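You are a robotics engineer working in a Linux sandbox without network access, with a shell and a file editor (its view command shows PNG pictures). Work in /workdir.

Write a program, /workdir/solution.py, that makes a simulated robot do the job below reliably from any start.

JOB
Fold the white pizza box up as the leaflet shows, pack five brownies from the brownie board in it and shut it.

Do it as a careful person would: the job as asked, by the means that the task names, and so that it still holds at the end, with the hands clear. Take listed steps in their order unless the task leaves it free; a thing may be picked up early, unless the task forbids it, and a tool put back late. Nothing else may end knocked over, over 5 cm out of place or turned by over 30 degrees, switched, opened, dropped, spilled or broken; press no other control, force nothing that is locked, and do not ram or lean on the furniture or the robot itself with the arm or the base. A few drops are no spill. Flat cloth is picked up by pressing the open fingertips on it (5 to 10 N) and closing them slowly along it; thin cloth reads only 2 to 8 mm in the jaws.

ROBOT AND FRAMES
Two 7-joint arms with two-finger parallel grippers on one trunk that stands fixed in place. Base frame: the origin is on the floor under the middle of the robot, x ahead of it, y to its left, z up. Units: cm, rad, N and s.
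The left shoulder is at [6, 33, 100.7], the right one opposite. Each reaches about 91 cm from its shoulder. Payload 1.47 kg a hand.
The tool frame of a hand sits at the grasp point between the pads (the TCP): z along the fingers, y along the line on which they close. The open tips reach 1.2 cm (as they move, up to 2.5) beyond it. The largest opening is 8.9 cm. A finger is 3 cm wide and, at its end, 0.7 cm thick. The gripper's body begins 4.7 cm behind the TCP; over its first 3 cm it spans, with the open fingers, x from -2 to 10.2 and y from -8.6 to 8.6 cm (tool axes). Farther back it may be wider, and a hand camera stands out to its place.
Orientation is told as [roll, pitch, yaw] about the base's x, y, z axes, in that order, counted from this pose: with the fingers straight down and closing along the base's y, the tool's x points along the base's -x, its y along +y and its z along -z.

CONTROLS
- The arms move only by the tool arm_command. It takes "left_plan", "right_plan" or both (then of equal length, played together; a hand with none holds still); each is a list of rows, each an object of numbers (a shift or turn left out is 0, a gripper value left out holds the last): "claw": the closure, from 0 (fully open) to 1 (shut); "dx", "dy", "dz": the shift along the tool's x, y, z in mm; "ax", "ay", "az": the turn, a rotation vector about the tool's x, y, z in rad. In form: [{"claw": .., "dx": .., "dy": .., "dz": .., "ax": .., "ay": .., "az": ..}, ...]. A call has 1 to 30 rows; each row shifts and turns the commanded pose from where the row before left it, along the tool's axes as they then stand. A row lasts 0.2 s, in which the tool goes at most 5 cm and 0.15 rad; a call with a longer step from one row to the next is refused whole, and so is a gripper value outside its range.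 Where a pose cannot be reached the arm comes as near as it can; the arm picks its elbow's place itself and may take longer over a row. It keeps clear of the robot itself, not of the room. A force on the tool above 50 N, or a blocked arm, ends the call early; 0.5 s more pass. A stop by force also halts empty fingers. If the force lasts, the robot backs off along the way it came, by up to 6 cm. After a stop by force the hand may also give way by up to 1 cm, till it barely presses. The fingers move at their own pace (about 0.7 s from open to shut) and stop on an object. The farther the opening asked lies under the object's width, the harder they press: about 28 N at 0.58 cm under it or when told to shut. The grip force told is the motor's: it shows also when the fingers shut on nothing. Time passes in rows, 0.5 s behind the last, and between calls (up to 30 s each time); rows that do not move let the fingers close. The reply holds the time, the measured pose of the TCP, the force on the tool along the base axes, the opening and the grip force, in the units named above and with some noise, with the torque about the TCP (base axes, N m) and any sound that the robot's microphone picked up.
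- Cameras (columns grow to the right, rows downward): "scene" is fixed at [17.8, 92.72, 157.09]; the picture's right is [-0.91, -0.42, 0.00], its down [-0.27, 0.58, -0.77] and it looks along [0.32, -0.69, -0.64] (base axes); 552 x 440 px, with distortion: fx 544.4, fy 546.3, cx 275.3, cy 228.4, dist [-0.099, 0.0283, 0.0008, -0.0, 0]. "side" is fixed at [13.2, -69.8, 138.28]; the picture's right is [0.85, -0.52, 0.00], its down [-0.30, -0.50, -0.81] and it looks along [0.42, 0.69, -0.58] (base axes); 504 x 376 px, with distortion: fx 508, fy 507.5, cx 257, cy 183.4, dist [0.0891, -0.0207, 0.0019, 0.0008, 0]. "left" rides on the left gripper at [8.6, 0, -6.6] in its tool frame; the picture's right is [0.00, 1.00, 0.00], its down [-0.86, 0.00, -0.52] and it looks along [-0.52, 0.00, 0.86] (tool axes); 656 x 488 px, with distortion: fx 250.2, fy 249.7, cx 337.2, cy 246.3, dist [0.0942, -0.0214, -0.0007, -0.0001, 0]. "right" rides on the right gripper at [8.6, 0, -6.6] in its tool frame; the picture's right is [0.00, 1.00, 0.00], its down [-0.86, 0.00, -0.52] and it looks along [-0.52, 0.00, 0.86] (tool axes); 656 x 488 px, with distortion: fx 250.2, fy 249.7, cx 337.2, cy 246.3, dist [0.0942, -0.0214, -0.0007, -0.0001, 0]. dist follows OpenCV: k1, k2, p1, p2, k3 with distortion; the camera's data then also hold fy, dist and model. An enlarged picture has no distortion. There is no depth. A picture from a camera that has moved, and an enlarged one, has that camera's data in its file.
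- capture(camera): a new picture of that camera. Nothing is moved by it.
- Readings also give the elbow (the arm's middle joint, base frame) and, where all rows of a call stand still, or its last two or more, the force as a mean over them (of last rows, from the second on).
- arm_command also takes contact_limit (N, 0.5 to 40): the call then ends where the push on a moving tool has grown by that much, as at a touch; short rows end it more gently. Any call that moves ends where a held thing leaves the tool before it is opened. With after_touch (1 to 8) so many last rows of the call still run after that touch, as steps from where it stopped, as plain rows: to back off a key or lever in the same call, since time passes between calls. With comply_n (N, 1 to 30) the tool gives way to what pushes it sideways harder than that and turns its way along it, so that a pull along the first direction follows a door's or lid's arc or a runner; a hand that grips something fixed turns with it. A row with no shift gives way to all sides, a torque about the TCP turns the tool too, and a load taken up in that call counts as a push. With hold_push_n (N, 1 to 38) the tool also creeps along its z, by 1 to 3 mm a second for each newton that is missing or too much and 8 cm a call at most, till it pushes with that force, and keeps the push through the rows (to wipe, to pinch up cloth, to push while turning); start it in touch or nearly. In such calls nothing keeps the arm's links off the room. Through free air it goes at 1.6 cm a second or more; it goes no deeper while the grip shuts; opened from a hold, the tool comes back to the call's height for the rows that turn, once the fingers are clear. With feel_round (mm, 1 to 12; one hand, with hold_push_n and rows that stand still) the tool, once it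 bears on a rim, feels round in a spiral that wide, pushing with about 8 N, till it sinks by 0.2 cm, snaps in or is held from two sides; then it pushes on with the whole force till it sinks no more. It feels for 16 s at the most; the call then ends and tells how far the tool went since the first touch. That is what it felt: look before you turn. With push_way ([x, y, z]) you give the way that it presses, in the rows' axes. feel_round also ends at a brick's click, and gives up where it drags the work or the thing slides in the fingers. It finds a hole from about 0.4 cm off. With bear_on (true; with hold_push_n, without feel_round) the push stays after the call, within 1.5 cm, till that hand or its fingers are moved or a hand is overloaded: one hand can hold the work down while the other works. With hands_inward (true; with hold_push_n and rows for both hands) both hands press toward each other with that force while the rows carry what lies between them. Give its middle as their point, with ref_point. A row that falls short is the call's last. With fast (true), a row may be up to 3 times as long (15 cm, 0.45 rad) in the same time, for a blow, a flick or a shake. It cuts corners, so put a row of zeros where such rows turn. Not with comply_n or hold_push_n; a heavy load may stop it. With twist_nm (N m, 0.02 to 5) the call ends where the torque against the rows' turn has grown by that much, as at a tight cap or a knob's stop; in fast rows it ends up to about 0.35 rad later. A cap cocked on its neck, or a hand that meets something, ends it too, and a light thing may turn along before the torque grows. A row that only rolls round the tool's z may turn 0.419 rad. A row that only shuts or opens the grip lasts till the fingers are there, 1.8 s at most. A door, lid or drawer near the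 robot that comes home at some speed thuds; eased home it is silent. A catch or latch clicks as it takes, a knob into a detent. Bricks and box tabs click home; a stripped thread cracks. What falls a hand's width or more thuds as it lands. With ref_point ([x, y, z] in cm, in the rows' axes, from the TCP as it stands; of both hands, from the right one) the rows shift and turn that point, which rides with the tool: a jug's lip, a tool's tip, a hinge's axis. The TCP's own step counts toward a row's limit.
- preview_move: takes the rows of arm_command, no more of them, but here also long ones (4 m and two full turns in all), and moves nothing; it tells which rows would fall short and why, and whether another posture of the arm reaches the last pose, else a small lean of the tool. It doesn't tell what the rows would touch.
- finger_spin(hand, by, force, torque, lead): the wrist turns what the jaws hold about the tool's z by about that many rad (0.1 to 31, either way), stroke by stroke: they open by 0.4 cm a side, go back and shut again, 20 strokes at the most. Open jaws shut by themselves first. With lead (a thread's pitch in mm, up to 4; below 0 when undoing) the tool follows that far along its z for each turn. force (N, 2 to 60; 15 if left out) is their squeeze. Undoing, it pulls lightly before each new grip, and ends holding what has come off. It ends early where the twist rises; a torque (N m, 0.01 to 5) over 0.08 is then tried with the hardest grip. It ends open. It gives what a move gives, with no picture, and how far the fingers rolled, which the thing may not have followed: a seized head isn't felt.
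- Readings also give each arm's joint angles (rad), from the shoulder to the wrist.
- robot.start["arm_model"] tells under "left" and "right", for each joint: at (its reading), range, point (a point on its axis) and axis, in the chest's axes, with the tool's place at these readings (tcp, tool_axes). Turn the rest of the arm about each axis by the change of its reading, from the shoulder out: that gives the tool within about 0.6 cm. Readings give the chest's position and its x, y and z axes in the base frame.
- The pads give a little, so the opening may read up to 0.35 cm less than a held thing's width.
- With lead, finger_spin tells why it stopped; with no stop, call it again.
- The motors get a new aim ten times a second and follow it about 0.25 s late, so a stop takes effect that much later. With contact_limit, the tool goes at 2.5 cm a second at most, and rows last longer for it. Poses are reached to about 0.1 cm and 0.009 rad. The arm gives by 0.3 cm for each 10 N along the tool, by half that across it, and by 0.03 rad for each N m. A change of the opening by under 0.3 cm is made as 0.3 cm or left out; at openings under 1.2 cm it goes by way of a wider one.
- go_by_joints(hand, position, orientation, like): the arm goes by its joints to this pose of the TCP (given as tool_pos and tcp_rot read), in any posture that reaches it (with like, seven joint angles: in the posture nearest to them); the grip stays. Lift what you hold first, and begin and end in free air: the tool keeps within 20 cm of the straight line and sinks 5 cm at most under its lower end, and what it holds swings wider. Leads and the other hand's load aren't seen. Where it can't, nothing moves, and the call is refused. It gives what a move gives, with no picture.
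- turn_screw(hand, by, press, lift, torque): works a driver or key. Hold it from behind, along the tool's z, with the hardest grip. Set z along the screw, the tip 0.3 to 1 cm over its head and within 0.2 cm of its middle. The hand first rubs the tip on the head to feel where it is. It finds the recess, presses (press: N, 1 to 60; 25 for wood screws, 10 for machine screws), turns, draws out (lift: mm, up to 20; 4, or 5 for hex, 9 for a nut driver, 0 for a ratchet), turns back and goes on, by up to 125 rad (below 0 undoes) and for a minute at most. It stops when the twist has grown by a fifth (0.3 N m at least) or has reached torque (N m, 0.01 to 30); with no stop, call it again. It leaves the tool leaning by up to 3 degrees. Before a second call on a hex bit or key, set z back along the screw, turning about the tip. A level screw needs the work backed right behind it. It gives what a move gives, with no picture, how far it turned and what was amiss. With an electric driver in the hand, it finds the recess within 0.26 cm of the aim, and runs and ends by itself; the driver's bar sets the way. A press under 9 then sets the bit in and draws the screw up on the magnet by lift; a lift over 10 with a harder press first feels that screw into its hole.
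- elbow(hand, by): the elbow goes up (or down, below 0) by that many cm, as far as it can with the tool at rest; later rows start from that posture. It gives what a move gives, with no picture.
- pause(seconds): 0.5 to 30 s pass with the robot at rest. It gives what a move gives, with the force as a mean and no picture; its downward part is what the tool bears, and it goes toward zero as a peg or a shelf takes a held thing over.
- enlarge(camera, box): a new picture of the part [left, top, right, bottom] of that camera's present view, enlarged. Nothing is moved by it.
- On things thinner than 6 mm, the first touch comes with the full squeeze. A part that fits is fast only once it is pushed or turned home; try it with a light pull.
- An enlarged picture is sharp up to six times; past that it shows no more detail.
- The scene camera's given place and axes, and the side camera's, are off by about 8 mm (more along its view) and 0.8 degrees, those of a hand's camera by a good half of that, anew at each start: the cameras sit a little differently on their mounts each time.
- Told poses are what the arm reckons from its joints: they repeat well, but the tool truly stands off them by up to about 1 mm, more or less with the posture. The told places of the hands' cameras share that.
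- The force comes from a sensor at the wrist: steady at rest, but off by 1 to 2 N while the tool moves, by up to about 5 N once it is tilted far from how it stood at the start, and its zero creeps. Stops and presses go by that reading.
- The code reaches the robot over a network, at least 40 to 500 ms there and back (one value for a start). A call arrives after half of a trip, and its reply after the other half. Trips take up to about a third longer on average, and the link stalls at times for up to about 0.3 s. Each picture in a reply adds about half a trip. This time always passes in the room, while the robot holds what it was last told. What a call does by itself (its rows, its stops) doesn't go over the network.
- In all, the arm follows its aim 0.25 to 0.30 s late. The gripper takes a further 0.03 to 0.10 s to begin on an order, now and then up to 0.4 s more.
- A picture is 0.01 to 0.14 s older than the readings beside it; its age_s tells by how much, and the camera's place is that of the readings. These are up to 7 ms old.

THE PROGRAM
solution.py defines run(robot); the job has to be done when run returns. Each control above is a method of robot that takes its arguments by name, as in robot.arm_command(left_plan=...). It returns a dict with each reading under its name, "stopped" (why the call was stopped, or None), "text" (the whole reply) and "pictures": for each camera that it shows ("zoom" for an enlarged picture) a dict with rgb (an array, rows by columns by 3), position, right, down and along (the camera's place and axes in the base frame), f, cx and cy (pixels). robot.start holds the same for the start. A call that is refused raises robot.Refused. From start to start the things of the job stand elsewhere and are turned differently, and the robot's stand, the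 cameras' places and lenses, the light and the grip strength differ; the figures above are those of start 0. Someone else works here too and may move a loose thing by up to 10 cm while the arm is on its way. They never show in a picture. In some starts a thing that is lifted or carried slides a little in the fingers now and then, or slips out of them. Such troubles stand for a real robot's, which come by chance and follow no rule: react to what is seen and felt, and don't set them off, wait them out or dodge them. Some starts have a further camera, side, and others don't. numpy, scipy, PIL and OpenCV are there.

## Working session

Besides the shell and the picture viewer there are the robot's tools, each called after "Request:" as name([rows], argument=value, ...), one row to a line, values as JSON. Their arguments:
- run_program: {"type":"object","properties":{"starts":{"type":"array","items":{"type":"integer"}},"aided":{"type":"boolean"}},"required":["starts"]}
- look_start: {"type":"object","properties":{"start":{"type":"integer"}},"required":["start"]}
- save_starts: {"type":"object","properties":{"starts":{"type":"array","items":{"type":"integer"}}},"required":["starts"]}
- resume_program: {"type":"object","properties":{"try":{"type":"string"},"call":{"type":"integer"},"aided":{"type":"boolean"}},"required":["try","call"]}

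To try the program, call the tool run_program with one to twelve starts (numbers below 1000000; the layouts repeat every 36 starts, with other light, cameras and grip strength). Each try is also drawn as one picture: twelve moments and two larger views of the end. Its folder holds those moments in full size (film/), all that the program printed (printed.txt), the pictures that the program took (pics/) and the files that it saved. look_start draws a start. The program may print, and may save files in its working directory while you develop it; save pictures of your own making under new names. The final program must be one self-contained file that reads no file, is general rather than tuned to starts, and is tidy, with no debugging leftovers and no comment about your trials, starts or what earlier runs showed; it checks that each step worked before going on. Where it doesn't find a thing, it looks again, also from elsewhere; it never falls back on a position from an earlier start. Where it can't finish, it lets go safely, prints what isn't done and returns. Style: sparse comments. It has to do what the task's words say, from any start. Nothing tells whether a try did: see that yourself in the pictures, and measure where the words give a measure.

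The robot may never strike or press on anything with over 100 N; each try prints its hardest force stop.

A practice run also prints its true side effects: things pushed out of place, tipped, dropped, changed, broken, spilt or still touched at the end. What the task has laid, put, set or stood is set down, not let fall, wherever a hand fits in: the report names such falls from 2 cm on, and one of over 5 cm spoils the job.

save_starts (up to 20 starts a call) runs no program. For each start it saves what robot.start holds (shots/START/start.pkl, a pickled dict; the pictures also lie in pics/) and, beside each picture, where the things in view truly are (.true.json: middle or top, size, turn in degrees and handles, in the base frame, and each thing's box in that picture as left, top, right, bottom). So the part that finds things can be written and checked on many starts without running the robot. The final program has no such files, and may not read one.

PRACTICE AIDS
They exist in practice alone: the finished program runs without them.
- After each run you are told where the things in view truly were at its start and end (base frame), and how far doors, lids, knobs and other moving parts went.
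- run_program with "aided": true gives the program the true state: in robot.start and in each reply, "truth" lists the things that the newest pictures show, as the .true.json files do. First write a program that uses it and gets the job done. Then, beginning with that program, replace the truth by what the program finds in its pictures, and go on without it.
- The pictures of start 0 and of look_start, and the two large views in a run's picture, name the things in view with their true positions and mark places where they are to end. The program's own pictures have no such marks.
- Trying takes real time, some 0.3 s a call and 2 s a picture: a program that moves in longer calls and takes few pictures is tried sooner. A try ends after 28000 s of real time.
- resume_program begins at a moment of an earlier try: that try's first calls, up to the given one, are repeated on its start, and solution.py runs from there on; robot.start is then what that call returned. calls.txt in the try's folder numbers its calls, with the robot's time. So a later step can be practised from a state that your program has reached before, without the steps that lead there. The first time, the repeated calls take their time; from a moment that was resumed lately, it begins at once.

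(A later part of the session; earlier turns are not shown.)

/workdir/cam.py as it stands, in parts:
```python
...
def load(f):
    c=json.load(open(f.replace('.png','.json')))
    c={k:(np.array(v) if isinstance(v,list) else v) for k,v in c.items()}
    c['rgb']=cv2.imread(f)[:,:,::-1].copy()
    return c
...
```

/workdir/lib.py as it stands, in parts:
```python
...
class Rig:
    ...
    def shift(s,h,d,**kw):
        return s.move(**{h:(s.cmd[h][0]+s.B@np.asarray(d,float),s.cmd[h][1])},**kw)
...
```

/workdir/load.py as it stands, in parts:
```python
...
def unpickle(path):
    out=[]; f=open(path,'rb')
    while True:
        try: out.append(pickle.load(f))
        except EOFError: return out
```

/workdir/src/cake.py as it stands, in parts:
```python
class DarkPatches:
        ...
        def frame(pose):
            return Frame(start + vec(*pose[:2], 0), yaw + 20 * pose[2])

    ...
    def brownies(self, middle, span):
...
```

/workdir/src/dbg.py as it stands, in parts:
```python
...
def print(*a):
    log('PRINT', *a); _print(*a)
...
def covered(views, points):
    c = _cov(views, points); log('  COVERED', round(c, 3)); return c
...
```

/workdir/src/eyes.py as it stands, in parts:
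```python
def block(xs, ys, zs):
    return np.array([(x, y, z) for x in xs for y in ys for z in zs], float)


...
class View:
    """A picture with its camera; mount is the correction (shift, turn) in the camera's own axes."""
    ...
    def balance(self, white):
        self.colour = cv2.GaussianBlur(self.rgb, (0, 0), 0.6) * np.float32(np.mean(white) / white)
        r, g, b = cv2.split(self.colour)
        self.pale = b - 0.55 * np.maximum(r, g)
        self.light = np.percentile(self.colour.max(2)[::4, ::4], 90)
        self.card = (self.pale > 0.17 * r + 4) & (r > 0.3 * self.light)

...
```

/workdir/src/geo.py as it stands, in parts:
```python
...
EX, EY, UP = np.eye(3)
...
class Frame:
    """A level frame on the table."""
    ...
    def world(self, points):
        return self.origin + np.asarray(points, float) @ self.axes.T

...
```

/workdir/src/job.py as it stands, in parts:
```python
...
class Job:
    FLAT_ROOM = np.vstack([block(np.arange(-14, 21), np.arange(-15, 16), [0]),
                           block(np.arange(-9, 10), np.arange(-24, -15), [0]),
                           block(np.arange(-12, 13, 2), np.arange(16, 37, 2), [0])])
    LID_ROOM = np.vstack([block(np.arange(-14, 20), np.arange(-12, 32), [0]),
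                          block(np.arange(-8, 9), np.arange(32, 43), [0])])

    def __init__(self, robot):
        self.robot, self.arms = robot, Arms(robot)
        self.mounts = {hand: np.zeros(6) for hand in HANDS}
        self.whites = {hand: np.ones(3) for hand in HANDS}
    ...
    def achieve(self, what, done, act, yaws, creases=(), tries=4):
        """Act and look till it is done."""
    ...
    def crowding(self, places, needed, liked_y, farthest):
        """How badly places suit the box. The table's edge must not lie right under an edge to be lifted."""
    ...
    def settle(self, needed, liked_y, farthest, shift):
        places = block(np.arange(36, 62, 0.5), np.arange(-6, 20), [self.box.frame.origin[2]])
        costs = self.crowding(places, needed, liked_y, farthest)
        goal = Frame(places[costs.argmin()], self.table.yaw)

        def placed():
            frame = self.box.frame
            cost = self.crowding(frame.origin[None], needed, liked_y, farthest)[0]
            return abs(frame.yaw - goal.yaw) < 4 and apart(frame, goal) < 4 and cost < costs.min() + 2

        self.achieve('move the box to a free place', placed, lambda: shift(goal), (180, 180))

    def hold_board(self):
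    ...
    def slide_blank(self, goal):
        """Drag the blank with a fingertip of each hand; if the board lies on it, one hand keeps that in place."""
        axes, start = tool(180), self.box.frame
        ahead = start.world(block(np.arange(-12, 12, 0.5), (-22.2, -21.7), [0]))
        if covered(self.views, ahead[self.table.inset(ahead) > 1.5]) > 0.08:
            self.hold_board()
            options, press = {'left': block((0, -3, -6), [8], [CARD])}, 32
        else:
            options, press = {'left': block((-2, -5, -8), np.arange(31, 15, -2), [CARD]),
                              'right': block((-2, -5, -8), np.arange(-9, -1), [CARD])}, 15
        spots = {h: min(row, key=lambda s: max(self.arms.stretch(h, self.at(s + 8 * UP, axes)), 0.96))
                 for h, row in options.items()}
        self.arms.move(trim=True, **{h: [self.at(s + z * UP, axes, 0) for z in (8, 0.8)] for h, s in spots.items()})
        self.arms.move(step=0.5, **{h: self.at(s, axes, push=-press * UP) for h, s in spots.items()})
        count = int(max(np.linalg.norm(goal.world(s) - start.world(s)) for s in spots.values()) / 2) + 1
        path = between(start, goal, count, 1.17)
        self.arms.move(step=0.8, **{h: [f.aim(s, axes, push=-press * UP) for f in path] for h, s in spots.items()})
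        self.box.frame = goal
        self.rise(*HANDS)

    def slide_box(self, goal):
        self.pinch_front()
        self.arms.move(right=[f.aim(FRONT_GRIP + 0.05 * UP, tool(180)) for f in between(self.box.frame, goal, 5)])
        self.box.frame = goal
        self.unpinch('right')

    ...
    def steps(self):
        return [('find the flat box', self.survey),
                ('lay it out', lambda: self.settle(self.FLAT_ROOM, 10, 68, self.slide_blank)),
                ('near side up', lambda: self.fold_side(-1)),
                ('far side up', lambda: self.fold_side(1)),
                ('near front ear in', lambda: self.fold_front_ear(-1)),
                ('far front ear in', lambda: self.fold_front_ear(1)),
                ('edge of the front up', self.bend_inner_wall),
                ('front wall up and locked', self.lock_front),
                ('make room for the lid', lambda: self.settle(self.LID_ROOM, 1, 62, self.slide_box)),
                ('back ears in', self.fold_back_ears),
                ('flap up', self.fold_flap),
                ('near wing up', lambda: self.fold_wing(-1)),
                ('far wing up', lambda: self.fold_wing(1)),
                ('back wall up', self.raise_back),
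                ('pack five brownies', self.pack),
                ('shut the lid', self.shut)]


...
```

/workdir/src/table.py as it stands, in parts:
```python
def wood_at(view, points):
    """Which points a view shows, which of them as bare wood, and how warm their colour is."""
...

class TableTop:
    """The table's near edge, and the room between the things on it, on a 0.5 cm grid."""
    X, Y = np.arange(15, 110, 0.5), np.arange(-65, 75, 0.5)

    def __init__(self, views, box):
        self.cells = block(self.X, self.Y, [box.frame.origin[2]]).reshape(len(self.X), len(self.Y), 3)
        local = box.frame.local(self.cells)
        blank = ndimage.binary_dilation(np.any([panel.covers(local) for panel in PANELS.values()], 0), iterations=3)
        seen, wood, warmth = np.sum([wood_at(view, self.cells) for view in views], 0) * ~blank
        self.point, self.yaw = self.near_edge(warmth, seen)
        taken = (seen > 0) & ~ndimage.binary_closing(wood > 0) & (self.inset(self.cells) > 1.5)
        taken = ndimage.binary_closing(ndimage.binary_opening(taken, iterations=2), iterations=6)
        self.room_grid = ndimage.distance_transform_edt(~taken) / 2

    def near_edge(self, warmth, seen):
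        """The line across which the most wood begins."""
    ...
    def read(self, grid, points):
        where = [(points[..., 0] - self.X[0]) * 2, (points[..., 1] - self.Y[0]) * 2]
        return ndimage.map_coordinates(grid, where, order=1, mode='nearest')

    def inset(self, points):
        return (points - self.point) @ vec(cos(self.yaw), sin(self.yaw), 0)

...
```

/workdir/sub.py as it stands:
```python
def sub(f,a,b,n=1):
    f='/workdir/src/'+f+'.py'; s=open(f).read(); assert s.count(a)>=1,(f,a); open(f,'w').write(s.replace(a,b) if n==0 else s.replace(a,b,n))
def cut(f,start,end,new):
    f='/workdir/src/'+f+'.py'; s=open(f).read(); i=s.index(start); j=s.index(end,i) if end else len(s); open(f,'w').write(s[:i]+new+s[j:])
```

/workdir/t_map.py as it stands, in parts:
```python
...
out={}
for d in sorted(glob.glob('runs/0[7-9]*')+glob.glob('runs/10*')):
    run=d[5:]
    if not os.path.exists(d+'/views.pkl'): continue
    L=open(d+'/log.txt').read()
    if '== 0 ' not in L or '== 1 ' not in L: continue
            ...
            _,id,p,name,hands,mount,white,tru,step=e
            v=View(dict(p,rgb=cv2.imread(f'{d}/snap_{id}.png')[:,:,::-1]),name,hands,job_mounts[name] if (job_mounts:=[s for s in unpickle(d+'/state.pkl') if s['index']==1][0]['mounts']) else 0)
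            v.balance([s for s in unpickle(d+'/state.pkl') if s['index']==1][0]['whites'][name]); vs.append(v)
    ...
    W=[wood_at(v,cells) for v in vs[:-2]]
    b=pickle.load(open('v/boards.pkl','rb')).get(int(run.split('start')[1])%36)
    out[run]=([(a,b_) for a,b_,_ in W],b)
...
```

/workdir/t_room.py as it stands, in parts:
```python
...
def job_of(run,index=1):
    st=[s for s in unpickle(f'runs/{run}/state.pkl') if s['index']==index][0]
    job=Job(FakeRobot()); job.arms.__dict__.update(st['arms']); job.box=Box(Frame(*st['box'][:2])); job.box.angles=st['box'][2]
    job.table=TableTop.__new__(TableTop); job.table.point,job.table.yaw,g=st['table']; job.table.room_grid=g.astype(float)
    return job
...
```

```bash
cd /workdir && cat > t_cov.py <<'E'
from t_room import *
import os
B=pickle.load(open('v/boards.pkl','rb'))
Z=block(np.arange(-12.5,1.1,.5),np.arange(-24.5,-21.6,.5),[0])
for d in sorted(glob.glob('runs/0[7-9]*')+glob.glob('runs/10*')):
    run=d[5:]
    if not os.path.exists(d+'/views.pkl'): continue
    L=open(d+'/log.txt').read()
    if '== 0 ' not in L or '== 2 ' not in L: continue
    job=job_of(run,2); E=unpickle(d+'/views.pkl'); ids=[e for e in E if e[0]=='follow' and e[4][:4] in('find','lay ')][-1][1]; vs=[]
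    st=[s for s in unpickle(d+'/state.pkl') if s['index']==2][0]
    for e in E:
        if e[0]=='view' and e[1] in ids:
            _,id,p,name,hands,mount,white,tru,step=e
            v=View(dict(p,rgb=cv2.imread(f'{d}/snap_{id}.png')[:,:,::-1]),name,hands,st['mounts'][name]); v.balance(st['whites'][name]); vs.append(v)
    P=job.box.frame.world(Z); P=P[job.table.inset(P)>1.5]; shown=np.any([wood_at(v,P)[0] for v in vs],0)
    print(run[1:].replace('_start',':'),f'{covered(vs,P):.2f} {shown.mean():.1f}',end=' | ')
E
python3 t_cov.py
```

```text
70:0 0.00 1.0 | 70:14 0.00 1.0 | 70:20 0.00 1.0 | 70:31 0.00 1.0 | 70:35 0.00 1.0 | 70:4 0.00 1.0 | 70:5 0.00 1.0 | 72:12 0.00 1.0 | 72:13 0.00 1.0 | 72:2 0.00 1.0 | 72:4 0.00 1.0 | 73:37 0.00 1.0 | 73:39 0.00 1.0 | 73:42 0.00 1.0 | 73:43 0.00 1.0 | 73:44 0.00 1.0 | 73:45 0.00 1.0 | 73:46 0.00 1.0 | 73:47 0.00 1.0 | 73:51 0.00 1.0 | 73:52 0.00 1.0 | 73:53 0.00 1.0 | 73:54 0.00 1.0 | 76:38 0.00 1.0 | 76:49 0.00 1.0 | 76:57 0.00 1.0 | 76:58 0.00 1.0 | 76:59 0.00 1.0 | 76:60 0.00 1.0 | 76:61 0.00 1.0 | 76:64 0.00 1.0 | 76:65 0.00 1.0 | 76:66 0.00 1.0 | 76:68 0.00 1.0 | 80:67 0.00 1.0 | 80:69 0.00 1.0 | 80:70 0.00 1.0 | 80:72 0.00 1.0 | 80:76 0.00 1.0 | 80:77 0.00 1.0 | 80:80 0.00 1.0 | 80:84 0.00 1.0 | 80:86 0.00 1.0 | 80:87 0.00 1.0 | 80:91 0.00 1.0 | 80:92 0.00 1.0 | 81:100 0.00 1.0 | 81:101 0.00 1.0 | 81:102 0.00 1.0 | 81:103 0.00 1.0 | 81:104 0.00 1.0 | 81:105 0.00 1.0 | 81:106 0.00 1.0 | 81:107 0.00 1.0 | 81:108 0.00 1.0 | 81:109 0.00 1.0 | 81:110 0.00 1.0 | 81:112 0.00 1.0 | 90:111 0.00 1.0 | 90:114 0.00 1.0 | 90:115 0.00 1.0 | 90:117 0.00 1.0 | 90:118 0.00 1.0 | 90:119 0.00 1.0 | 90:121 0.00 1.0 | 90:124 0.00 1.0 | 90:125 0.00 1.0 | 90:126 0.00 1.0 | 90:129 0.00 1.0 | 90:130 0.00 1.0 | 05:138 0.46 1.0 | 05:142 0.00 1.0 | 05:144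 0.00 1.0 | 05:146 0.00 1.0 | 
```

```bash
cd /workdir && python3 - <<'E'
from sub import *
sub('table','''class TableTop:
''','''def without_islands(mask, cells):
    labels, _ = ndimage.label(mask)
    return mask & (np.bincount(labels.ravel())[labels] > cells)


class TableTop:
''')
sub('table','''        seen, wood, warmth = np.sum([wood_at(view, self.cells) for view in views], 0) * ~blank
        self.point, self.yaw = self.near_edge(warmth, seen)
        taken = (seen > 0) & ~ndimage.binary_closing(wood > 0) & (self.inset(self.cells) > 1.5)
''','''        shown, brown, warmth = zip(*[wood_at(view, self.cells) for view in views])
        seen = np.sum(shown, 0, float) * ~blank
        self.point, self.yaw = self.near_edge(np.sum(warmth, 0, float) * ~blank, seen)
        # Small brown islands are the tops of brownies.
        wood = np.any([without_islands(mask, 120) for mask in brown], 0) & ~blank
        taken = (seen > 0) & ~ndimage.binary_closing(wood) & (self.inset(self.cells) > 1.5)
''')
sub('job','''    FLAT_ROOM = np.vstack([block(np.arange(-14, 21), np.arange(-15, 16), [0]),
''','''    FINGER_ROOM = block(np.arange(-12.5, 1.1, 0.5), np.arange(-24.7, -21.6, 0.5), [0])
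    FLAT_ROOM = np.vstack([FINGER_ROOM, block(np.arange(-14, 21), np.arange(-15, 16), [0]),
''')
sub('job',"lambda: shift(goal), (180, 180))\n","""lambda: shift(goal), (180, 180), tries=8)

    def occupied(self, spots):
        \"\"\"The part of some spots in the box's frame that the last look showed something lying on.\"\"\"
        points = self.box.frame.world(spots)
        return covered(self.views, points[self.table.inset(points) > 1.5])
""")
sub('job','''        ahead = start.world(block(np.arange(-12, 12, 0.5), (-22.2, -21.7), [0]))
        if covered(self.views, ahead[self.table.inset(ahead) > 1.5]) > 0.08:
''','''        if self.occupied(block(np.arange(-12, 12, 0.5), (-22.2, -21.7), [0])) > 0.08:
''')
sub('job','''    def slide_box(self, goal):
''','''    def lay_out(self):
        self.settle(self.FLAT_ROOM, 10, 68, self.slide_blank)
        self.achieve('draw the box away from the board', lambda: self.occupied(self.FINGER_ROOM) < 0.03,
                     lambda: self.slide_blank(Frame(self.box.frame.world(2.5 * EY), self.table.yaw)), (180, 180))

    def slide_box(self, goal):
''')
sub('job',"('lay it out', lambda: self.settle(self.FLAT_ROOM, 10, 68, self.slide_blank)),","('lay it out', self.lay_out),")
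E
cat > t_tab2.py <<'E'
from t_room import *
import os
for run in ('105_start138','105_start144','090_start125','081_start102','080_start91','073_start51'):
    d='runs/'+run; job=job_of(run); vs=[]; st=[s for s in unpickle(d+'/state.pkl') if s['index']==1][0]
    for e in unpickle(d+'/views.pkl'):
        if e[0]=='view' and e[8].startswith('find'):
            _,id,p,name,hands,mount,white,tru,step=e
            v=View(dict(p,rgb=cv2.imread(f'{d}/snap_{id}.png')[:,:,::-1]),name,hands,st['mounts'][name]); v.balance(st['whites'][name]); vs.append(v)
    old=job.table; job.table=TableTop(vs[:-2],job.box); job.views=vs[-2:]
    places=block(np.arange(36,62,.5),np.arange(-6,20),[74]); c=job.crowding(places,job.FLAT_ROOM,10,68)
    print(run,old.point,job.table.point,job.table.yaw,places[c.argmin()],c.min(),job.occupied(job.FINGER_ROOM))
E
python3 t_tab2.py
```

```text
105_start138 [34.25  0.    0.  ] [34.25  0.    0.  ] 0.0 [51.5 12.  74. ] 0.14832062128990645 0.44387755102040816
105_start144 [34.25  0.    0.  ] [34.25  0.    0.  ] 0.0 [44.5 10.  74. ] 0.9075 0.6683673469387755
090_start125 [39.25  0.    0.  ] [39.25  0.    0.  ] 0.0 [49.5 13.  74. ] 0.0975 0.6326530612244898
081_start102 [34.25  0.    0.  ] [34.25  0.    0.  ] 0.0 [51.5 13.  74. ] 0.1575 0.4642857142857143
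080_start91 [44.25  0.    0.  ] [43.75  0.    0.  ] 0.0 [53.5 12.  74. ] 0.45749999999999996 0.0
073_start51 [43.75  0.    0.  ] [43.75  0.    0.  ] 0.0 [53.5 10.  74. ] 0.4175 0.0
```

```bash
cd /workdir && cat runs/104_start139/printed.txt; grep -n -i -B3 -A2 "50 N\|limit" runs/104_start139/calls.txt | cut -c1-220 | head -40; head -5 runs/104_start139/calls.txt | cut -c1-200; for d in runs/104*; do echo "$d: $(tr '\n' '|' < $d/printed.txt | cut -c1-300)"; done
```

```text
fold the near wing up: stopped in row 3 (left hand): the force on the tool passed its limit at 50 N (the readings are from after the stop)
The box is folded, holds five brownies and is shut.
1 1.8 s arm_command
2 4.1 s arm_command
3 4.2 s capture
4 4.3 s capture
5 7.5 s arm_command
runs/104_start136: The box is folded, holds five brownies and is shut.|
runs/104_start137: The box is folded, holds five brownies and is shut.|
runs/104_start138: raise the edge of the front: the edge of the inner wall was not felt|raise the edge of the front: stopped in row 5 (right hand): the force on the tool passed its limit at 57 N (the readings are from after the stop)|raise the edge of the front: stopped in row 5 (right hand): the force on the tool pas
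runs/104_start139: fold the near wing up: stopped in row 3 (left hand): the force on the tool passed its limit at 50 N (the readings are from after the stop)|The box is folded, holds five brownies and is shut.|
runs/104_start140: The box is folded, holds five brownies and is shut.|
runs/104_start141: The box is folded, holds five brownies and is shut.|
runs/104_start142: Stopped: could not lock the front wall. Not done: front wall up and locked, make room for the lid, back ears in, flap up, near wing up, far wing up, back wall up, pack five brownies, shut the lid|
runs/104_start143: The box is folded, holds five brownies and is shut.|
runs/104_start144: Stopped: could not move the box to a free place. Not done: lay it out, near side up, far side up, near front ear in, far front ear in, edge of the front up, front wall up and locked, make room for the lid, back ears in, flap up, near wing up, far wing up, back wall up, pack five brownies, shut the l
runs/104_start145: The box is folded, holds five brownies and is shut.|
runs/104_start146: Stopped: the box was lost from sight. Not done: lay it out, near side up, far side up, near front ear in, far front ear in, edge of the front up, front wall up and locked, make room for the lid, back ears in, flap up, near wing up, far wing up, back wall up, pack five brownies, shut the lid|
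runs/104_start147: The box is folded, holds five brownies and is shut.|
```

```bash
cd /workdir && ls src/patch.py 2>/dev/null; ./M && cat mock.py | head -20
```

```text
Tue Dec 29 15:57:11 2026
# kinematic smoke test of solution.py (debug build): no physics, every act is run once
import pickle,runpy,os,sys,numpy as np,shutil
from scipy.spatial.transform import Rotation as Rot
G=runpy.run_path('/workdir/solution.py')['run'].__globals__
st=pickle.load(open('/workdir/shots/24/start.pkl','rb')); shutil.rmtree('/tmp/mock',ignore_errors=True); os.makedirs('/tmp/mock'); os.chdir('/tmp/mock')
R0=np.diag([-1.,1,-1]); push={'left':np.zeros(3),'right':np.zeros(3)}
class Robot:
    class Refused(Exception): pass
    start=st
    def __init__(s): s.r={k:v for k,v in st.items() if k!='pictures'}
    def arm_command(s,contact_limit=None,bear_on=0,hold_push_n=0,push_way=0,**p):
        r=dict(s.r); r['stopped']=None
        assert len({len(v) for v in p.values()})==1
        for k,rows in p.items():
            h=k[:-5]; P=np.array(r[h+'_tool_pos']); R=Rot.from_euler('xyz',r[h+'_tcp_rot']).as_matrix()@R0; assert 1<=len(rows)<=30
            for w in rows:
                d=np.array([w.get(x,0) for x in('dx','dy','dz')])/10; a=np.array([w.get(x,0) for x in('ax','ay','az')]); assert np.linalg.norm(d)<=5 and np.linalg.norm(a)<=.15,(d,a)
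                P=P+R@d; R=R@Rot.from_rotvec(a).as_matrix()
                if 'claw' in w: r[h+'_width']=max(8.9*(1-w['claw']),.3 if h=='left' else .96)
            r[h+'_tool_pos']=list(P); r[h+'_tcp_rot']=list(Rot.from_matrix(R@R0).as_euler('xyz')); r[h+'_force']=list(-push[h])
```

Request:
run_program(starts=[138,142,144,146,139,156,157,149,158,164,161,163], aided=true)

```text
start 138: the program ran to its end; ended at 658 s after 385 calls; force stops 0; side effects: none; picture: runs/106_start138/film.png
truly, at the start (base frame, cm): white pizza box middle [51.7, 8.1, 74.2], turned -2.0 degrees; brownie middle [56.8, -20.8, 75.9], turned -113.0 degrees; white pizza box inside top [51.7, 8.2, 74.3], turned -2.0 degrees; brownie middle [48.7, -18.0, 75.9], turned -111.0 degrees; brownie middle [54.3, -27.8, 75.9], turned -106.0 degrees; brownie middle [63.6, -27.1, 75.9], turned -109.0 degrees; brownie middle [46.3, -25.0, 75.9], turned -104.0 degrees; white pizza box left side middle [40.0, 8.5, 74.2], turned to -0.0 degrees (shut 90.0, open 0.0); brownie board middle [55.6, -24.3, 74.5], turned -109.0 degrees; white pizza box left back ear middle [40.4, 20.6, 74.2], turned to -0.0 degrees (shut 90.0, open 0.0); white pizza box back wall middle [52.1, 20.3, 74.2], turned to -0.1 degrees (shut 90.0, open 0.0); white pizza box left front ear middle [39.6, -3.8, 74.2], turned to 0.0 degrees (shut 90.0, open 0.0); white pizza box front wall middle [51.3, -4.1, 74.2], turned to 0.0 degrees (shut 90.0, open 0.0); white pizza box wall top middle [51.2, -7.0, 74.2], turned to 0.0 degrees (shut 90.0, open 0.0); white pizza box right side middle [63.5, 7.7, 74.2], turned to -0.0 degrees (shut 90.0, open 0.0); white pizza box inner wall middle [51.2, -9.9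, 74.1], turned to 0.0 degrees (shut 90.0, open 0.0)
truly, at the end (base frame, cm): white pizza box middle [51.1, 0.6, 74.1], turned 0.0 degrees; brownie middle [55.9, 4.3, 75.2], turned -91.0 degrees; white pizza box inside top [51.1, 0.8, 74.3], turned 0.0 degrees; brownie middle [55.8, -2.5, 75.2], turned -91.0 degrees; brownie middle [50.8, 0.8, 75.2], turned -91.0 degrees; brownie middle [45.8, 4.4, 75.2], turned -90.0 degrees; brownie middle [45.8, -2.4, 75.2], turned -91.0 degrees; white pizza box wall top middle [51.0, -8.7, 79.3], turned to 82.0 degrees (shut 90.0, open 0.0); white pizza box front wall middle [51.0, -9.0, 76.7], turned to 89.5 degrees (shut 90.0, open 0.0); white pizza box inner wall middle [51.0, -8.3, 76.8], turned to 97.1 degrees (shut 90.0, open 0.0); white pizza box right front ear middle [57.3, -8.8, 76.7], turned to 89.6 degrees (shut 90.0, open 0.0); white pizza box lid flap middle [51.0, -8.0, 76.5], turned to 88.1 degrees (shut 90.0, open 0.0); white pizza box back wall middle [51.2, 10.3, 76.7], turned to 90.0 degrees (shut 90.0, open 0.0); white pizza box right back ear middle [57.5, 9.9, 76.7], turned to 89.6 degrees (shut 90.0, open 0.0); white pizza box left front ear middle [44.8, -8.7, 76.7], turned to 89.6 degrees (shut 90.0, open 0.0); white pizza box left back ear middle [44.9, 10.0, 76.7], turned to 89.6 degrees (shut 90.0, open 0.0)
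truly, parts that move: white pizza box left side turns from 90 (shut) to 0 (open) degrees: -0 at the start, -0 to 141.5 on the way, 89.4 at the end; white pizza box left back ear turns from 90 (shut) to 0 (open) degrees: -0 at the start, -14.3 to 155.4 on the way, 89.6 at the end; white pizza box back wall turns from 90 (shut) to 0 (open) degrees: -0.1 at the start, -0.6 to 90.5 on the way, 90 at the end; white pizza box left front ear turns from 90 (shut) to 0 (open) degrees: 0 at the start, -14.3 to 149.2 on the way, 89.6 at the end; white pizza box front wall turns from 90 (shut) to 0 (open) degrees: 0 at the start, -0.1 to 90.6 on the way, 89.5 at the end; white pizza box wall top turns from 90 (shut) to 0 (open) degrees: 0 at the start, 0 to 96.4 on the way, 82 at the end; white pizza box right side turns from 90 (shut) to 0 (open) degrees: -0 at the start, -0 to 138.6 on the way, 89.4 at the end; white pizza box inner wall turns from 90 (shut) to 0 (open) degrees: 0 at the start, -0.3 to 108.2 on the way, 97.1 at the end
The box is folded, holds five brownies and is shut.

start 142: the program ran to its end; ended at 661 s after 361 calls; force stops 0; side effects: none; picture: runs/106_start142/film.png
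truly, at the start (base frame, cm): white pizza box middle [62.3, 1.8, 74.2], turned 10.0 degrees; brownie middle [63.8, -35.6, 75.9], turned 86.0 degrees; white pizza box inside top [62.2, 1.9, 74.3], turned 10.0 degrees; brownie middle [72.3, -35.7, 75.9], turned 87.0 degrees; brownie middle [72.4, -28.3, 75.9], turned 95.0 degrees; brownie middle [55.4, -31.8, 75.9], turned 89.0 degrees; brownie middle [63.9, -28.2, 75.9], turned 92.0 degrees; white pizza box left side middle [50.7, -0.3, 74.2], turned to -0.0 degrees (shut 90.0, open 0.0); white pizza box left back ear middle [48.6, 11.7, 74.2], turned to -0.0 degrees (shut 90.0, open 0.0); white pizza box left front ear middle [52.9, -12.4, 74.2], turned to 0.0 degrees (shut 90.0, open 0.0); white pizza box left lid wing middle [47.5, 23.8, 74.1], turned to 0.0 degrees (shut 90.0, open 0.0); white pizza box back wall middle [60.1, 13.8, 74.2], turned to -0.1 degrees (shut 90.0, open 0.0); brownie board middle [63.9, -31.9, 74.5], turned 89.0 degrees; white pizza box front wall middle [64.4, -10.3, 74.2], turned to 0.0 degrees (shut 90.0, open 0.0); white pizza box lid middle [58.1, 25.3, 74.1], turned to 0.1 degrees (shut 90.0, open 0.0); white pizza box wall top middle [64.9, -13.1, 74.2], turned to 0.0 degrees (shut 90.0, open 0.0)
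truly, at the end (base frame, cm): white pizza box middle [53.5, 0.4, 74.1], turned -1.0 degrees; brownie middle [59.0, 4.0, 75.2], turned 89.0 degrees; white pizza box inside top [53.5, 0.6, 74.3], turned -1.0 degrees; brownie middle [58.3, -2.8, 75.2], turned 89.0 degrees; brownie middle [53.4, 0.8, 75.2], turned 89.0 degrees; brownie middle [48.8, 4.2, 75.2], turned 89.0 degrees; brownie middle [48.5, -2.6, 75.2], turned 89.0 degrees; white pizza box wall top middle [53.3, -8.9, 79.3], turned to 81.6 degrees (shut 90.0, open 0.0); white pizza box front wall middle [53.3, -9.2, 76.7], turned to 89.5 degrees (shut 90.0, open 0.0); white pizza box inner wall middle [53.3, -8.5, 76.8], turned to 97.5 degrees (shut 90.0, open 0.0); white pizza box right front ear middle [59.6, -9.0, 76.7], turned to 89.6 degrees (shut 90.0, open 0.0); white pizza box lid flap middle [53.3, -8.2, 76.5], turned to 87.9 degrees (shut 90.0, open 0.0); white pizza box back wall middle [53.6, 10.1, 76.7], turned to 89.8 degrees (shut 90.0, open 0.0); white pizza box right back ear middle [60.0, 9.7, 76.7], turned to 89.6 degrees (shut 90.0, open 0.0); white pizza box left front ear middle [47.1, -8.8, 76.7], turned to 89.6 degrees (shut 90.0, open 0.0); white pizza box left back ear middle [47.3, 9.9, 76.7], turned to 89.6 degrees (shut 90.0, open 0.0)
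truly, parts that move: white pizza box left side turns from 90 (shut) to 0 (open) degrees: -0 at the start, -0 to 141.7 on the way, 89.4 at the end; white pizza box left back ear turns from 90 (shut) to 0 (open) degrees: -0 at the start, -14.7 to 156.3 on the way, 89.6 at the end; white pizza box left front ear turns from 90 (shut) to 0 (open) degrees: 0 at the start, -14.7 to 147.3 on the way, 89.6 at the end; white pizza box left lid wing turns from 90 (shut) to 0 (open) degrees: 0 at the start, 0 to 156.5 on the way, 91 at the end; white pizza box back wall turns from 90 (shut) to 0 (open) degrees: -0.1 at the start, -0.4 to 90.5 on the way, 89.8 at the end; white pizza box front wall turns from 90 (shut) to 0 (open) degrees: 0 at the start, -0.1 to 90.5 on the way, 89.5 at the end; white pizza box lid turns from 90 (shut) to 0 (open) degrees: 0.1 at the start, -1.2 to 92.3 on the way, 92.3 at the end; white pizza box wall top turns from 90 (shut) to 0 (open) degrees: 0 at the start, 0 to 97.3 on the way, 81.6 at the end
The box is folded, holds five brownies and is shut.

start 144: the program ran to its end; ended at 716 s after 398 calls; force stops 0; side effects: none; picture: runs/106_start144/film.png
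truly, at the start (base frame, cm): white pizza box middle [52.9, -4.7, 74.2], turned -4.0 degrees; brownie middle [63.2, -29.9, 76.1], turned 69.0 degrees; white pizza box inside top [53.0, -4.6, 74.3], turned -4.0 degrees; brownie middle [52.3, -32.7, 76.1], turned 60.0 degrees; brownie middle [46.3, -25.8, 76.2], turned 64.0 degrees; brownie middle [59.9, -36.5, 76.0], turned 62.0 degrees; brownie middle [55.5, -26.2, 76.2], turned 67.0 degrees; white pizza box left back ear middle [42.2, 8.2, 74.1], turned to 0.0 degrees (shut 90.0, open 0.0); white pizza box back wall middle [53.8, 7.4, 74.1], turned to 0.0 degrees (shut 90.0, open 0.0); white pizza box left side middle [41.3, -3.9, 74.2], turned to -0.0 degrees (shut 90.0, open 0.0); white pizza box left lid wing middle [44.0, 20.2, 74.1], turned to 0.0 degrees (shut 90.0, open 0.0); white pizza box lid middle [54.7, 19.1, 74.1], turned to 0.0 degrees (shut 90.0, open 0.0); brownie board middle [53.9, -29.4, 74.7], turned 64.0 degrees; white pizza box right back ear middle [65.5, 6.5, 74.1], turned to 0.0 degrees (shut 90.0, open 0.0); white pizza box right side middle [64.6, -5.6, 74.2], turned to 0.0 degrees (shut 90.0, open 0.0); white pizza box left front ear middle [40.4, -16.1, 74.2], turned to -0.0 degrees (shut 90.0, open 0.0)
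truly, at the end (base frame, cm): white pizza box middle [44.5, 0.9, 74.1], turned 0.0 degrees; brownie middle [49.4, 4.7, 75.2], turned 90.0 degrees; white pizza box inside top [44.5, 1.1, 74.3], turned 0.0 degrees; brownie middle [49.5, -2.1, 75.2], turned 90.0 degrees; brownie middle [44.4, 1.3, 75.2], turned 90.0 degrees; brownie middle [39.5, 4.7, 75.2], turned 90.0 degrees; brownie middle [39.3, -1.9, 75.2], turned 90.0 degrees; white pizza box wall top middle [44.5, -8.4, 79.3], turned to 82.2 degrees (shut 90.0, open 0.0); white pizza box front wall middle [44.5, -8.8, 76.7], turned to 89.5 degrees (shut 90.0, open 0.0); white pizza box inner wall middle [44.5, -8.1, 76.8], turned to 96.9 degrees (shut 90.0, open 0.0); white pizza box right front ear middle [50.7, -8.4, 76.7], turned to 89.6 degrees (shut 90.0, open 0.0); white pizza box lid flap middle [44.5, -7.7, 76.5], turned to 87.8 degrees (shut 90.0, open 0.0); white pizza box back wall middle [44.5, 10.6, 76.7], turned to 89.7 degrees (shut 90.0, open 0.0); white pizza box right back ear middle [50.8, 10.3, 76.7], turned to 89.6 degrees (shut 90.0, open 0.0); white pizza box left front ear middle [38.2, -8.4, 76.7], turned to 89.6 degrees (shut 90.0, open 0.0); white pizza box left back ear middle [38.1, 10.2, 76.7], turned to 89.6 degrees (shut 90.0, open 0.0)
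truly, parts that move: white pizza box left back ear turns from 90 (shut) to 0 (open) degrees: 0 at the start, -12.8 to 154.7 on the way, 89.6 at the end; white pizza box back wall turns from 90 (shut) to 0 (open) degrees: 0 at the start, -0.4 to 90.5 on the way, 89.7 at the end; white pizza box left side turns from 90 (shut) to 0 (open) degrees: -0 at the start, -0 to 140.8 on the way, 89.4 at the end; white pizza box left lid wing turns from 90 (shut) to 0 (open) degrees: 0 at the start, 0 to 159.4 on the way, 92.8 at the end; white pizza box lid turns from 90 (shut) to 0 (open) degrees: 0 at the start, -1.3 to 92.3 on the way, 92.3 at the end; white pizza box right back ear turns from 90 (shut) to 0 (open) degrees: 0 at the start, -9.3 to 154.4 on the way, 89.6 at the end; white pizza box right side turns from 90 (shut) to 0 (open) degrees: 0 at the start, 0 to 139.1 on the way, 89.7 at the end; white pizza box left front ear turns from 90 (shut) to 0 (open) degrees: -0 at the start, -12.8 to 149.1 on the way, 89.6 at the end
The box is folded, holds five brownies and is shut.

start 146: the program ran to its end; ended at 700 s after 391 calls; force stops 0; side effects: none; picture: runs/106_start146/film.png
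truly, at the start (base frame, cm): white pizza box middle [59.1, -8.1, 74.2], turned -6.0 degrees; brownie middle [77.0, -35.7, 76.1], turned 65.0 degrees; white pizza box inside top [59.2, -7.9, 74.3], turned -6.0 degrees; brownie middle [69.7, -31.4, 76.1], turned 62.0 degrees; brownie middle [65.9, -37.7, 76.1], turned 56.0 degrees; brownie middle [60.5, -30.3, 76.2], turned 59.0 degrees; brownie middle [73.2, -42.1, 76.0], turned 57.0 degrees; white pizza box left back ear middle [48.7, 5.2, 74.2], turned to -0.0 degrees (shut 90.0, open 0.0); white pizza box left side middle [47.5, -7.0, 74.2], turned to -0.0 degrees (shut 90.0, open 0.0); white pizza box back wall middle [60.3, 4.1, 74.2], turned to 0.0 degrees (shut 90.0, open 0.0); white pizza box left lid wing middle [50.8, 17.1, 74.2], turned to -0.0 degrees (shut 90.0, open 0.0); white pizza box inner wall middle [57.4, -26.0, 74.2], turned to -0.0 degrees (shut 90.0, open 0.0); white pizza box left front ear middle [46.3, -19.2, 74.2], turned to -0.0 degrees (shut 90.0, open 0.0); white pizza box wall top middle [57.7, -23.1, 74.2], turned to -0.0 degrees (shut 90.0, open 0.0); white pizza box lid middle [61.5, 15.7, 74.2], turned to 0.0 degrees (shut 90.0, open 0.0); brownie board middle [67.8, -34.5, 74.7], turned 59.0 degrees
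truly, at the end (base frame, cm): white pizza box middle [53.2, 1.3, 74.1], turned -1.0 degrees; brownie middle [58.0, 5.0, 75.2], turned 90.0 degrees; white pizza box inside top [53.2, 1.4, 74.3], turned -1.0 degrees; brownie middle [58.0, -1.9, 75.2], turned 90.0 degrees; brownie middle [53.1, 1.6, 75.2], turned 90.0 degrees; brownie middle [48.1, 5.0, 75.2], turned 90.0 degrees; brownie middle [48.1, -1.7, 75.2], turned 90.0 degrees; white pizza box wall top middle [53.1, -8.1, 79.3], turned to 81.8 degrees (shut 90.0, open 0.0); white pizza box front wall middle [53.1, -8.4, 76.7], turned to 89.5 degrees (shut 90.0, open 0.0); white pizza box inner wall middle [53.1, -7.7, 76.8], turned to 97.3 degrees (shut 90.0, open 0.0); white pizza box right front ear middle [59.3, -8.1, 76.7], turned to 89.6 degrees (shut 90.0, open 0.0); white pizza box lid flap middle [53.1, -7.2, 76.5], turned to 85.3 degrees (shut 90.0, open 0.0); white pizza box back wall middle [53.4, 11.0, 76.7], turned to 87.6 degrees (shut 90.0, open 0.0); white pizza box right back ear middle [59.7, 10.5, 76.7], turned to 89.5 degrees (shut 90.0, open 0.0); white pizza box left front ear middle [46.9, -8.0, 76.7], turned to 89.6 degrees (shut 90.0, open 0.0); white pizza box left back ear middle [47.0, 10.7, 76.7], turned to 89.7 degrees (shut 90.0, open 0.0)
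truly, parts that move: white pizza box left back ear turns from 90 (shut) to 0 (open) degrees: -0 at the start, -13.9 to 156.2 on the way, 89.7 at the end; white pizza box left side turns from 90 (shut) to 0 (open) degrees: -0 at the start, -0 to 141.3 on the way, 89.6 at the end; white pizza box back wall turns from 90 (shut) to 0 (open) degrees: 0 at the start, -0.1 to 90.5 on the way, 87.6 at the end; white pizza box left lid wing turns from 90 (shut) to 0 (open) degrees: -0 at the start, -0 to 157.6 on the way, 91.4 at the end; white pizza box inner wall turns from 90 (shut) to 0 (open) degrees: -0 at the start, -0.2 to 108.6 on the way, 97.3 at the end; white pizza box left front ear turns from 90 (shut) to 0 (open) degrees: -0 at the start, -13.9 to 150.4 on the way, 89.6 at the end; white pizza box wall top turns from 90 (shut) to 0 (open) degrees: -0 at the start, -0 to 97.2 on the way, 81.8 at the end; white pizza box lid turns from 90 (shut) to 0 (open) degrees: 0 at the start, -1.4 to 94.4 on the way, 94.4 at the end
The box is folded, holds five brownies and is shut.

start 139: the program ran to its end; ended at 607 s after 365 calls; force stops 0; side effects: none; picture: runs/106_start139/film.png
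truly, at the start (base frame, cm): white pizza box middle [46.2, 9.4, 74.1], turned -25.0 degrees; brownie middle [61.0, -28.1, 75.9], turned -98.0 degrees; white pizza box inside top [46.3, 9.5, 74.3], turned -25.0 degrees; brownie middle [44.7, -21.9, 75.9], turned -101.0 degrees; brownie middle [52.0, -30.5, 75.9], turned -96.0 degrees; brownie middle [43.6, -29.2, 75.9], turned -93.0 degrees; brownie middle [53.1, -23.2, 75.9], turned -102.0 degrees; white pizza box front wall middle [41.2, -1.8, 74.1], turned to -0.0 degrees (shut 90.0, open 0.0); brownie board middle [52.6, -26.8, 74.5], turned -98.0 degrees; white pizza box wall top middle [40.0, -4.4, 74.1], turned to -0.0 degrees (shut 90.0, open 0.0); white pizza box right side middle [56.9, 4.5, 74.1], turned to 0.0 degrees (shut 90.0, open 0.0); white pizza box right front ear middle [51.8, -6.6, 74.1], turned to -0.0 degrees (shut 90.0, open 0.0); white pizza box inner wall middle [38.8, -7.0, 74.1], turned to 0.0 degrees (shut 90.0, open 0.0); white pizza box left side middle [35.6, 14.2, 74.1], turned to 0.0 degrees (shut 90.0, open 0.0); white pizza box left front ear middle [30.5, 3.1, 74.1], turned to -0.0 degrees (shut 90.0, open 0.0); white pizza box back wall middle [51.3, 20.5, 74.1], turned to -0.0 degrees (shut 90.0, open 0.0)
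truly, at the end (base frame, cm): white pizza box middle [49.8, 1.1, 74.1], turned -1.0 degrees; brownie middle [54.8, 5.0, 75.2], turned -91.0 degrees; white pizza box inside top [49.8, 1.3, 74.3], turned -1.0 degrees; brownie middle [54.8, -1.9, 75.2], turned -91.0 degrees; brownie middle [49.8, 1.6, 75.2], turned -91.0 degrees; brownie middle [44.8, 5.1, 75.2], turned -91.0 degrees; brownie middle [44.7, -1.8, 75.2], turned -91.0 degrees; white pizza box wall top middle [49.7, -8.2, 79.3], turned to 81.6 degrees (shut 90.0, open 0.0); white pizza box front wall middle [49.7, -8.6, 76.7], turned to 89.5 degrees (shut 90.0, open 0.0); white pizza box inner wall middle [49.7, -7.9, 76.8], turned to 97.5 degrees (shut 90.0, open 0.0); white pizza box right front ear middle [55.9, -8.3, 76.7], turned to 89.6 degrees (shut 90.0, open 0.0); white pizza box lid flap middle [49.7, -7.5, 76.5], turned to 88.1 degrees (shut 90.0, open 0.0); white pizza box back wall middle [49.9, 10.8, 76.7], turned to 90.0 degrees (shut 90.0, open 0.0); white pizza box right back ear middle [56.2, 10.4, 76.7], turned to 89.6 degrees (shut 90.0, open 0.0); white pizza box left front ear middle [43.4, -8.2, 76.7], turned to 89.6 degrees (shut 90.0, open 0.0); white pizza box left back ear middle [43.6, 10.5, 76.7], turned to 89.6 degrees (shut 90.0, open 0.0)
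truly, parts that move: white pizza box front wall turns from 90 (shut) to 0 (open) degrees: -0 at the start, -0.1 to 90.7 on the way, 89.5 at the end; white pizza box wall top turns from 90 (shut) to 0 (open) degrees: -0 at the start, -0 to 96.8 on the way, 81.6 at the end; white pizza box right side turns from 90 (shut) to 0 (open) degrees: 0 at the start, 0 to 139.4 on the way, 89.4 at the end; white pizza box right front ear turns from 90 (shut) to 0 (open) degrees: -0 at the start, -10 to 148.7 on the way, 89.6 at the end; white pizza box inner wall turns from 90 (shut) to 0 (open) degrees: 0 at the start, -0.3 to 108.3 on the way, 97.5 at the end; white pizza box left side turns from 90 (shut) to 0 (open) degrees: 0 at the start, 0 to 141.4 on the way, 89.4 at the end; white pizza box left front ear turns from 90 (shut) to 0 (open) degrees: -0 at the start, -14.2 to 149.7 on the way, 89.6 at the end; white pizza box back wall turns from 90 (shut) to 0 (open) degrees: -0 at the start, -0.3 to 90.5 on the way, 90 at the end
The box is folded, holds five brownies and is shut.

start 156: the program ran to its end; ended at 700 s after 380 calls; force stops 0; side effects: none; picture: runs/106_start156/film.png
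truly, at the start (base frame, cm): white pizza box middle [54.1, -1.5, 74.2], turned 1.0 degrees; brownie middle [54.0, -29.5, 76.0], turned -101.0 degrees; white pizza box inside top [54.1, -1.3, 74.3], turned 1.0 degrees; brownie middle [55.8, -22.4, 76.2], turned -108.0 degrees; brownie middle [45.8, -27.5, 76.1], turned -99.0 degrees; brownie middle [47.6, -20.4, 76.2], turned -106.0 degrees; brownie middle [63.2, -28.0, 76.1], turned -104.0 degrees; white pizza box left side middle [42.4, -1.8, 74.2], turned to 0.0 degrees (shut 90.0, open 0.0); white pizza box left back ear middle [42.1, 10.4, 74.1], turned to 0.0 degrees (shut 90.0, open 0.0); white pizza box back wall middle [53.8, 10.7, 74.2], turned to 0.0 degrees (shut 90.0, open 0.0); brownie board middle [54.9, -25.9, 74.7], turned -104.0 degrees; white pizza box left front ear middle [42.7, -14.0, 74.2], turned to -0.0 degrees (shut 90.0, open 0.0); white pizza box left lid wing middle [42.8, 22.5, 74.1], turned to 0.0 degrees (shut 90.0, open 0.0); white pizza box front wall middle [54.4, -13.7, 74.2], turned to 0.0 degrees (shut 90.0, open 0.0); white pizza box inner wall middle [54.6, -19.4, 74.2], turned to -0.0 degrees (shut 90.0, open 0.0); white pizza box lid middle [53.5, 22.4, 74.2], turned to 0.0 degrees (shut 90.0, open 0.0)
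truly, at the end (base frame, cm): white pizza box middle [49.3, 0.9, 74.1], turned -1.0 degrees; brownie middle [54.2, 4.7, 75.2], turned -90.0 degrees; white pizza box inside top [49.3, 1.1, 74.3], turned -1.0 degrees; brownie middle [54.1, -2.2, 75.2], turned -91.0 degrees; brownie middle [49.1, 1.2, 75.2], turned -90.0 degrees; brownie middle [44.2, 4.7, 75.2], turned -90.0 degrees; brownie middle [44.1, -2.1, 75.2], turned -91.0 degrees; white pizza box wall top middle [49.2, -8.4, 79.3], turned to 81.4 degrees (shut 90.0, open 0.0); white pizza box front wall middle [49.2, -8.8, 76.7], turned to 89.5 degrees (shut 90.0, open 0.0); white pizza box inner wall middle [49.2, -8.1, 76.8], turned to 97.7 degrees (shut 90.0, open 0.0); white pizza box right front ear middle [55.4, -8.5, 76.7], turned to 89.6 degrees (shut 90.0, open 0.0); white pizza box lid flap middle [49.2, -7.7, 76.5], turned to 87.8 degrees (shut 90.0, open 0.0); white pizza box back wall middle [49.4, 10.6, 76.7], turned to 89.7 degrees (shut 90.0, open 0.0); white pizza box right back ear middle [55.7, 10.2, 76.7], turned to 89.6 degrees (shut 90.0, open 0.0); white pizza box left front ear middle [42.9, -8.4, 76.7], turned to 89.6 degrees (shut 90.0, open 0.0); white pizza box left back ear middle [43.0, 10.3, 76.7], turned to 89.6 degrees (shut 90.0, open 0.0)
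truly, parts that move: white pizza box left side turns from 90 (shut) to 0 (open) degrees: 0 at the start, 0 to 141.2 on the way, 89.5 at the end; white pizza box left back ear turns from 90 (shut) to 0 (open) degrees: 0 at the start, -13.7 to 157.9 on the way, 89.6 at the end; white pizza box back wall turns from 90 (shut) to 0 (open) degrees: 0 at the start, -0.9 to 90.5 on the way, 89.7 at the end; white pizza box left front ear turns from 90 (shut) to 0 (open) degrees: -0 at the start, -13.7 to 148.4 on the way, 89.6 at the end; white pizza box left lid wing turns from 90 (shut) to 0 (open) degrees: 0 at the start, 0 to 159.8 on the way, 93.2 at the end; white pizza box front wall turns from 90 (shut) to 0 (open) degrees: 0 at the start, 0 to 90.7 on the way, 89.5 at the end; white pizza box inner wall turns from 90 (shut) to 0 (open) degrees: -0 at the start, -0.2 to 108.4 on the way, 97.7 at the end; white pizza box lid turns from 90 (shut) to 0 (open) degrees: 0 at the start, -1.1 to 92.4 on the way, 92.4 at the end
The box is folded, holds five brownies and is shut.

start 157: the program ran to its end; ended at 736 s after 399 calls; force stops 1, the hardest at 50 N; side effects: none; picture: runs/106_start157/film.png
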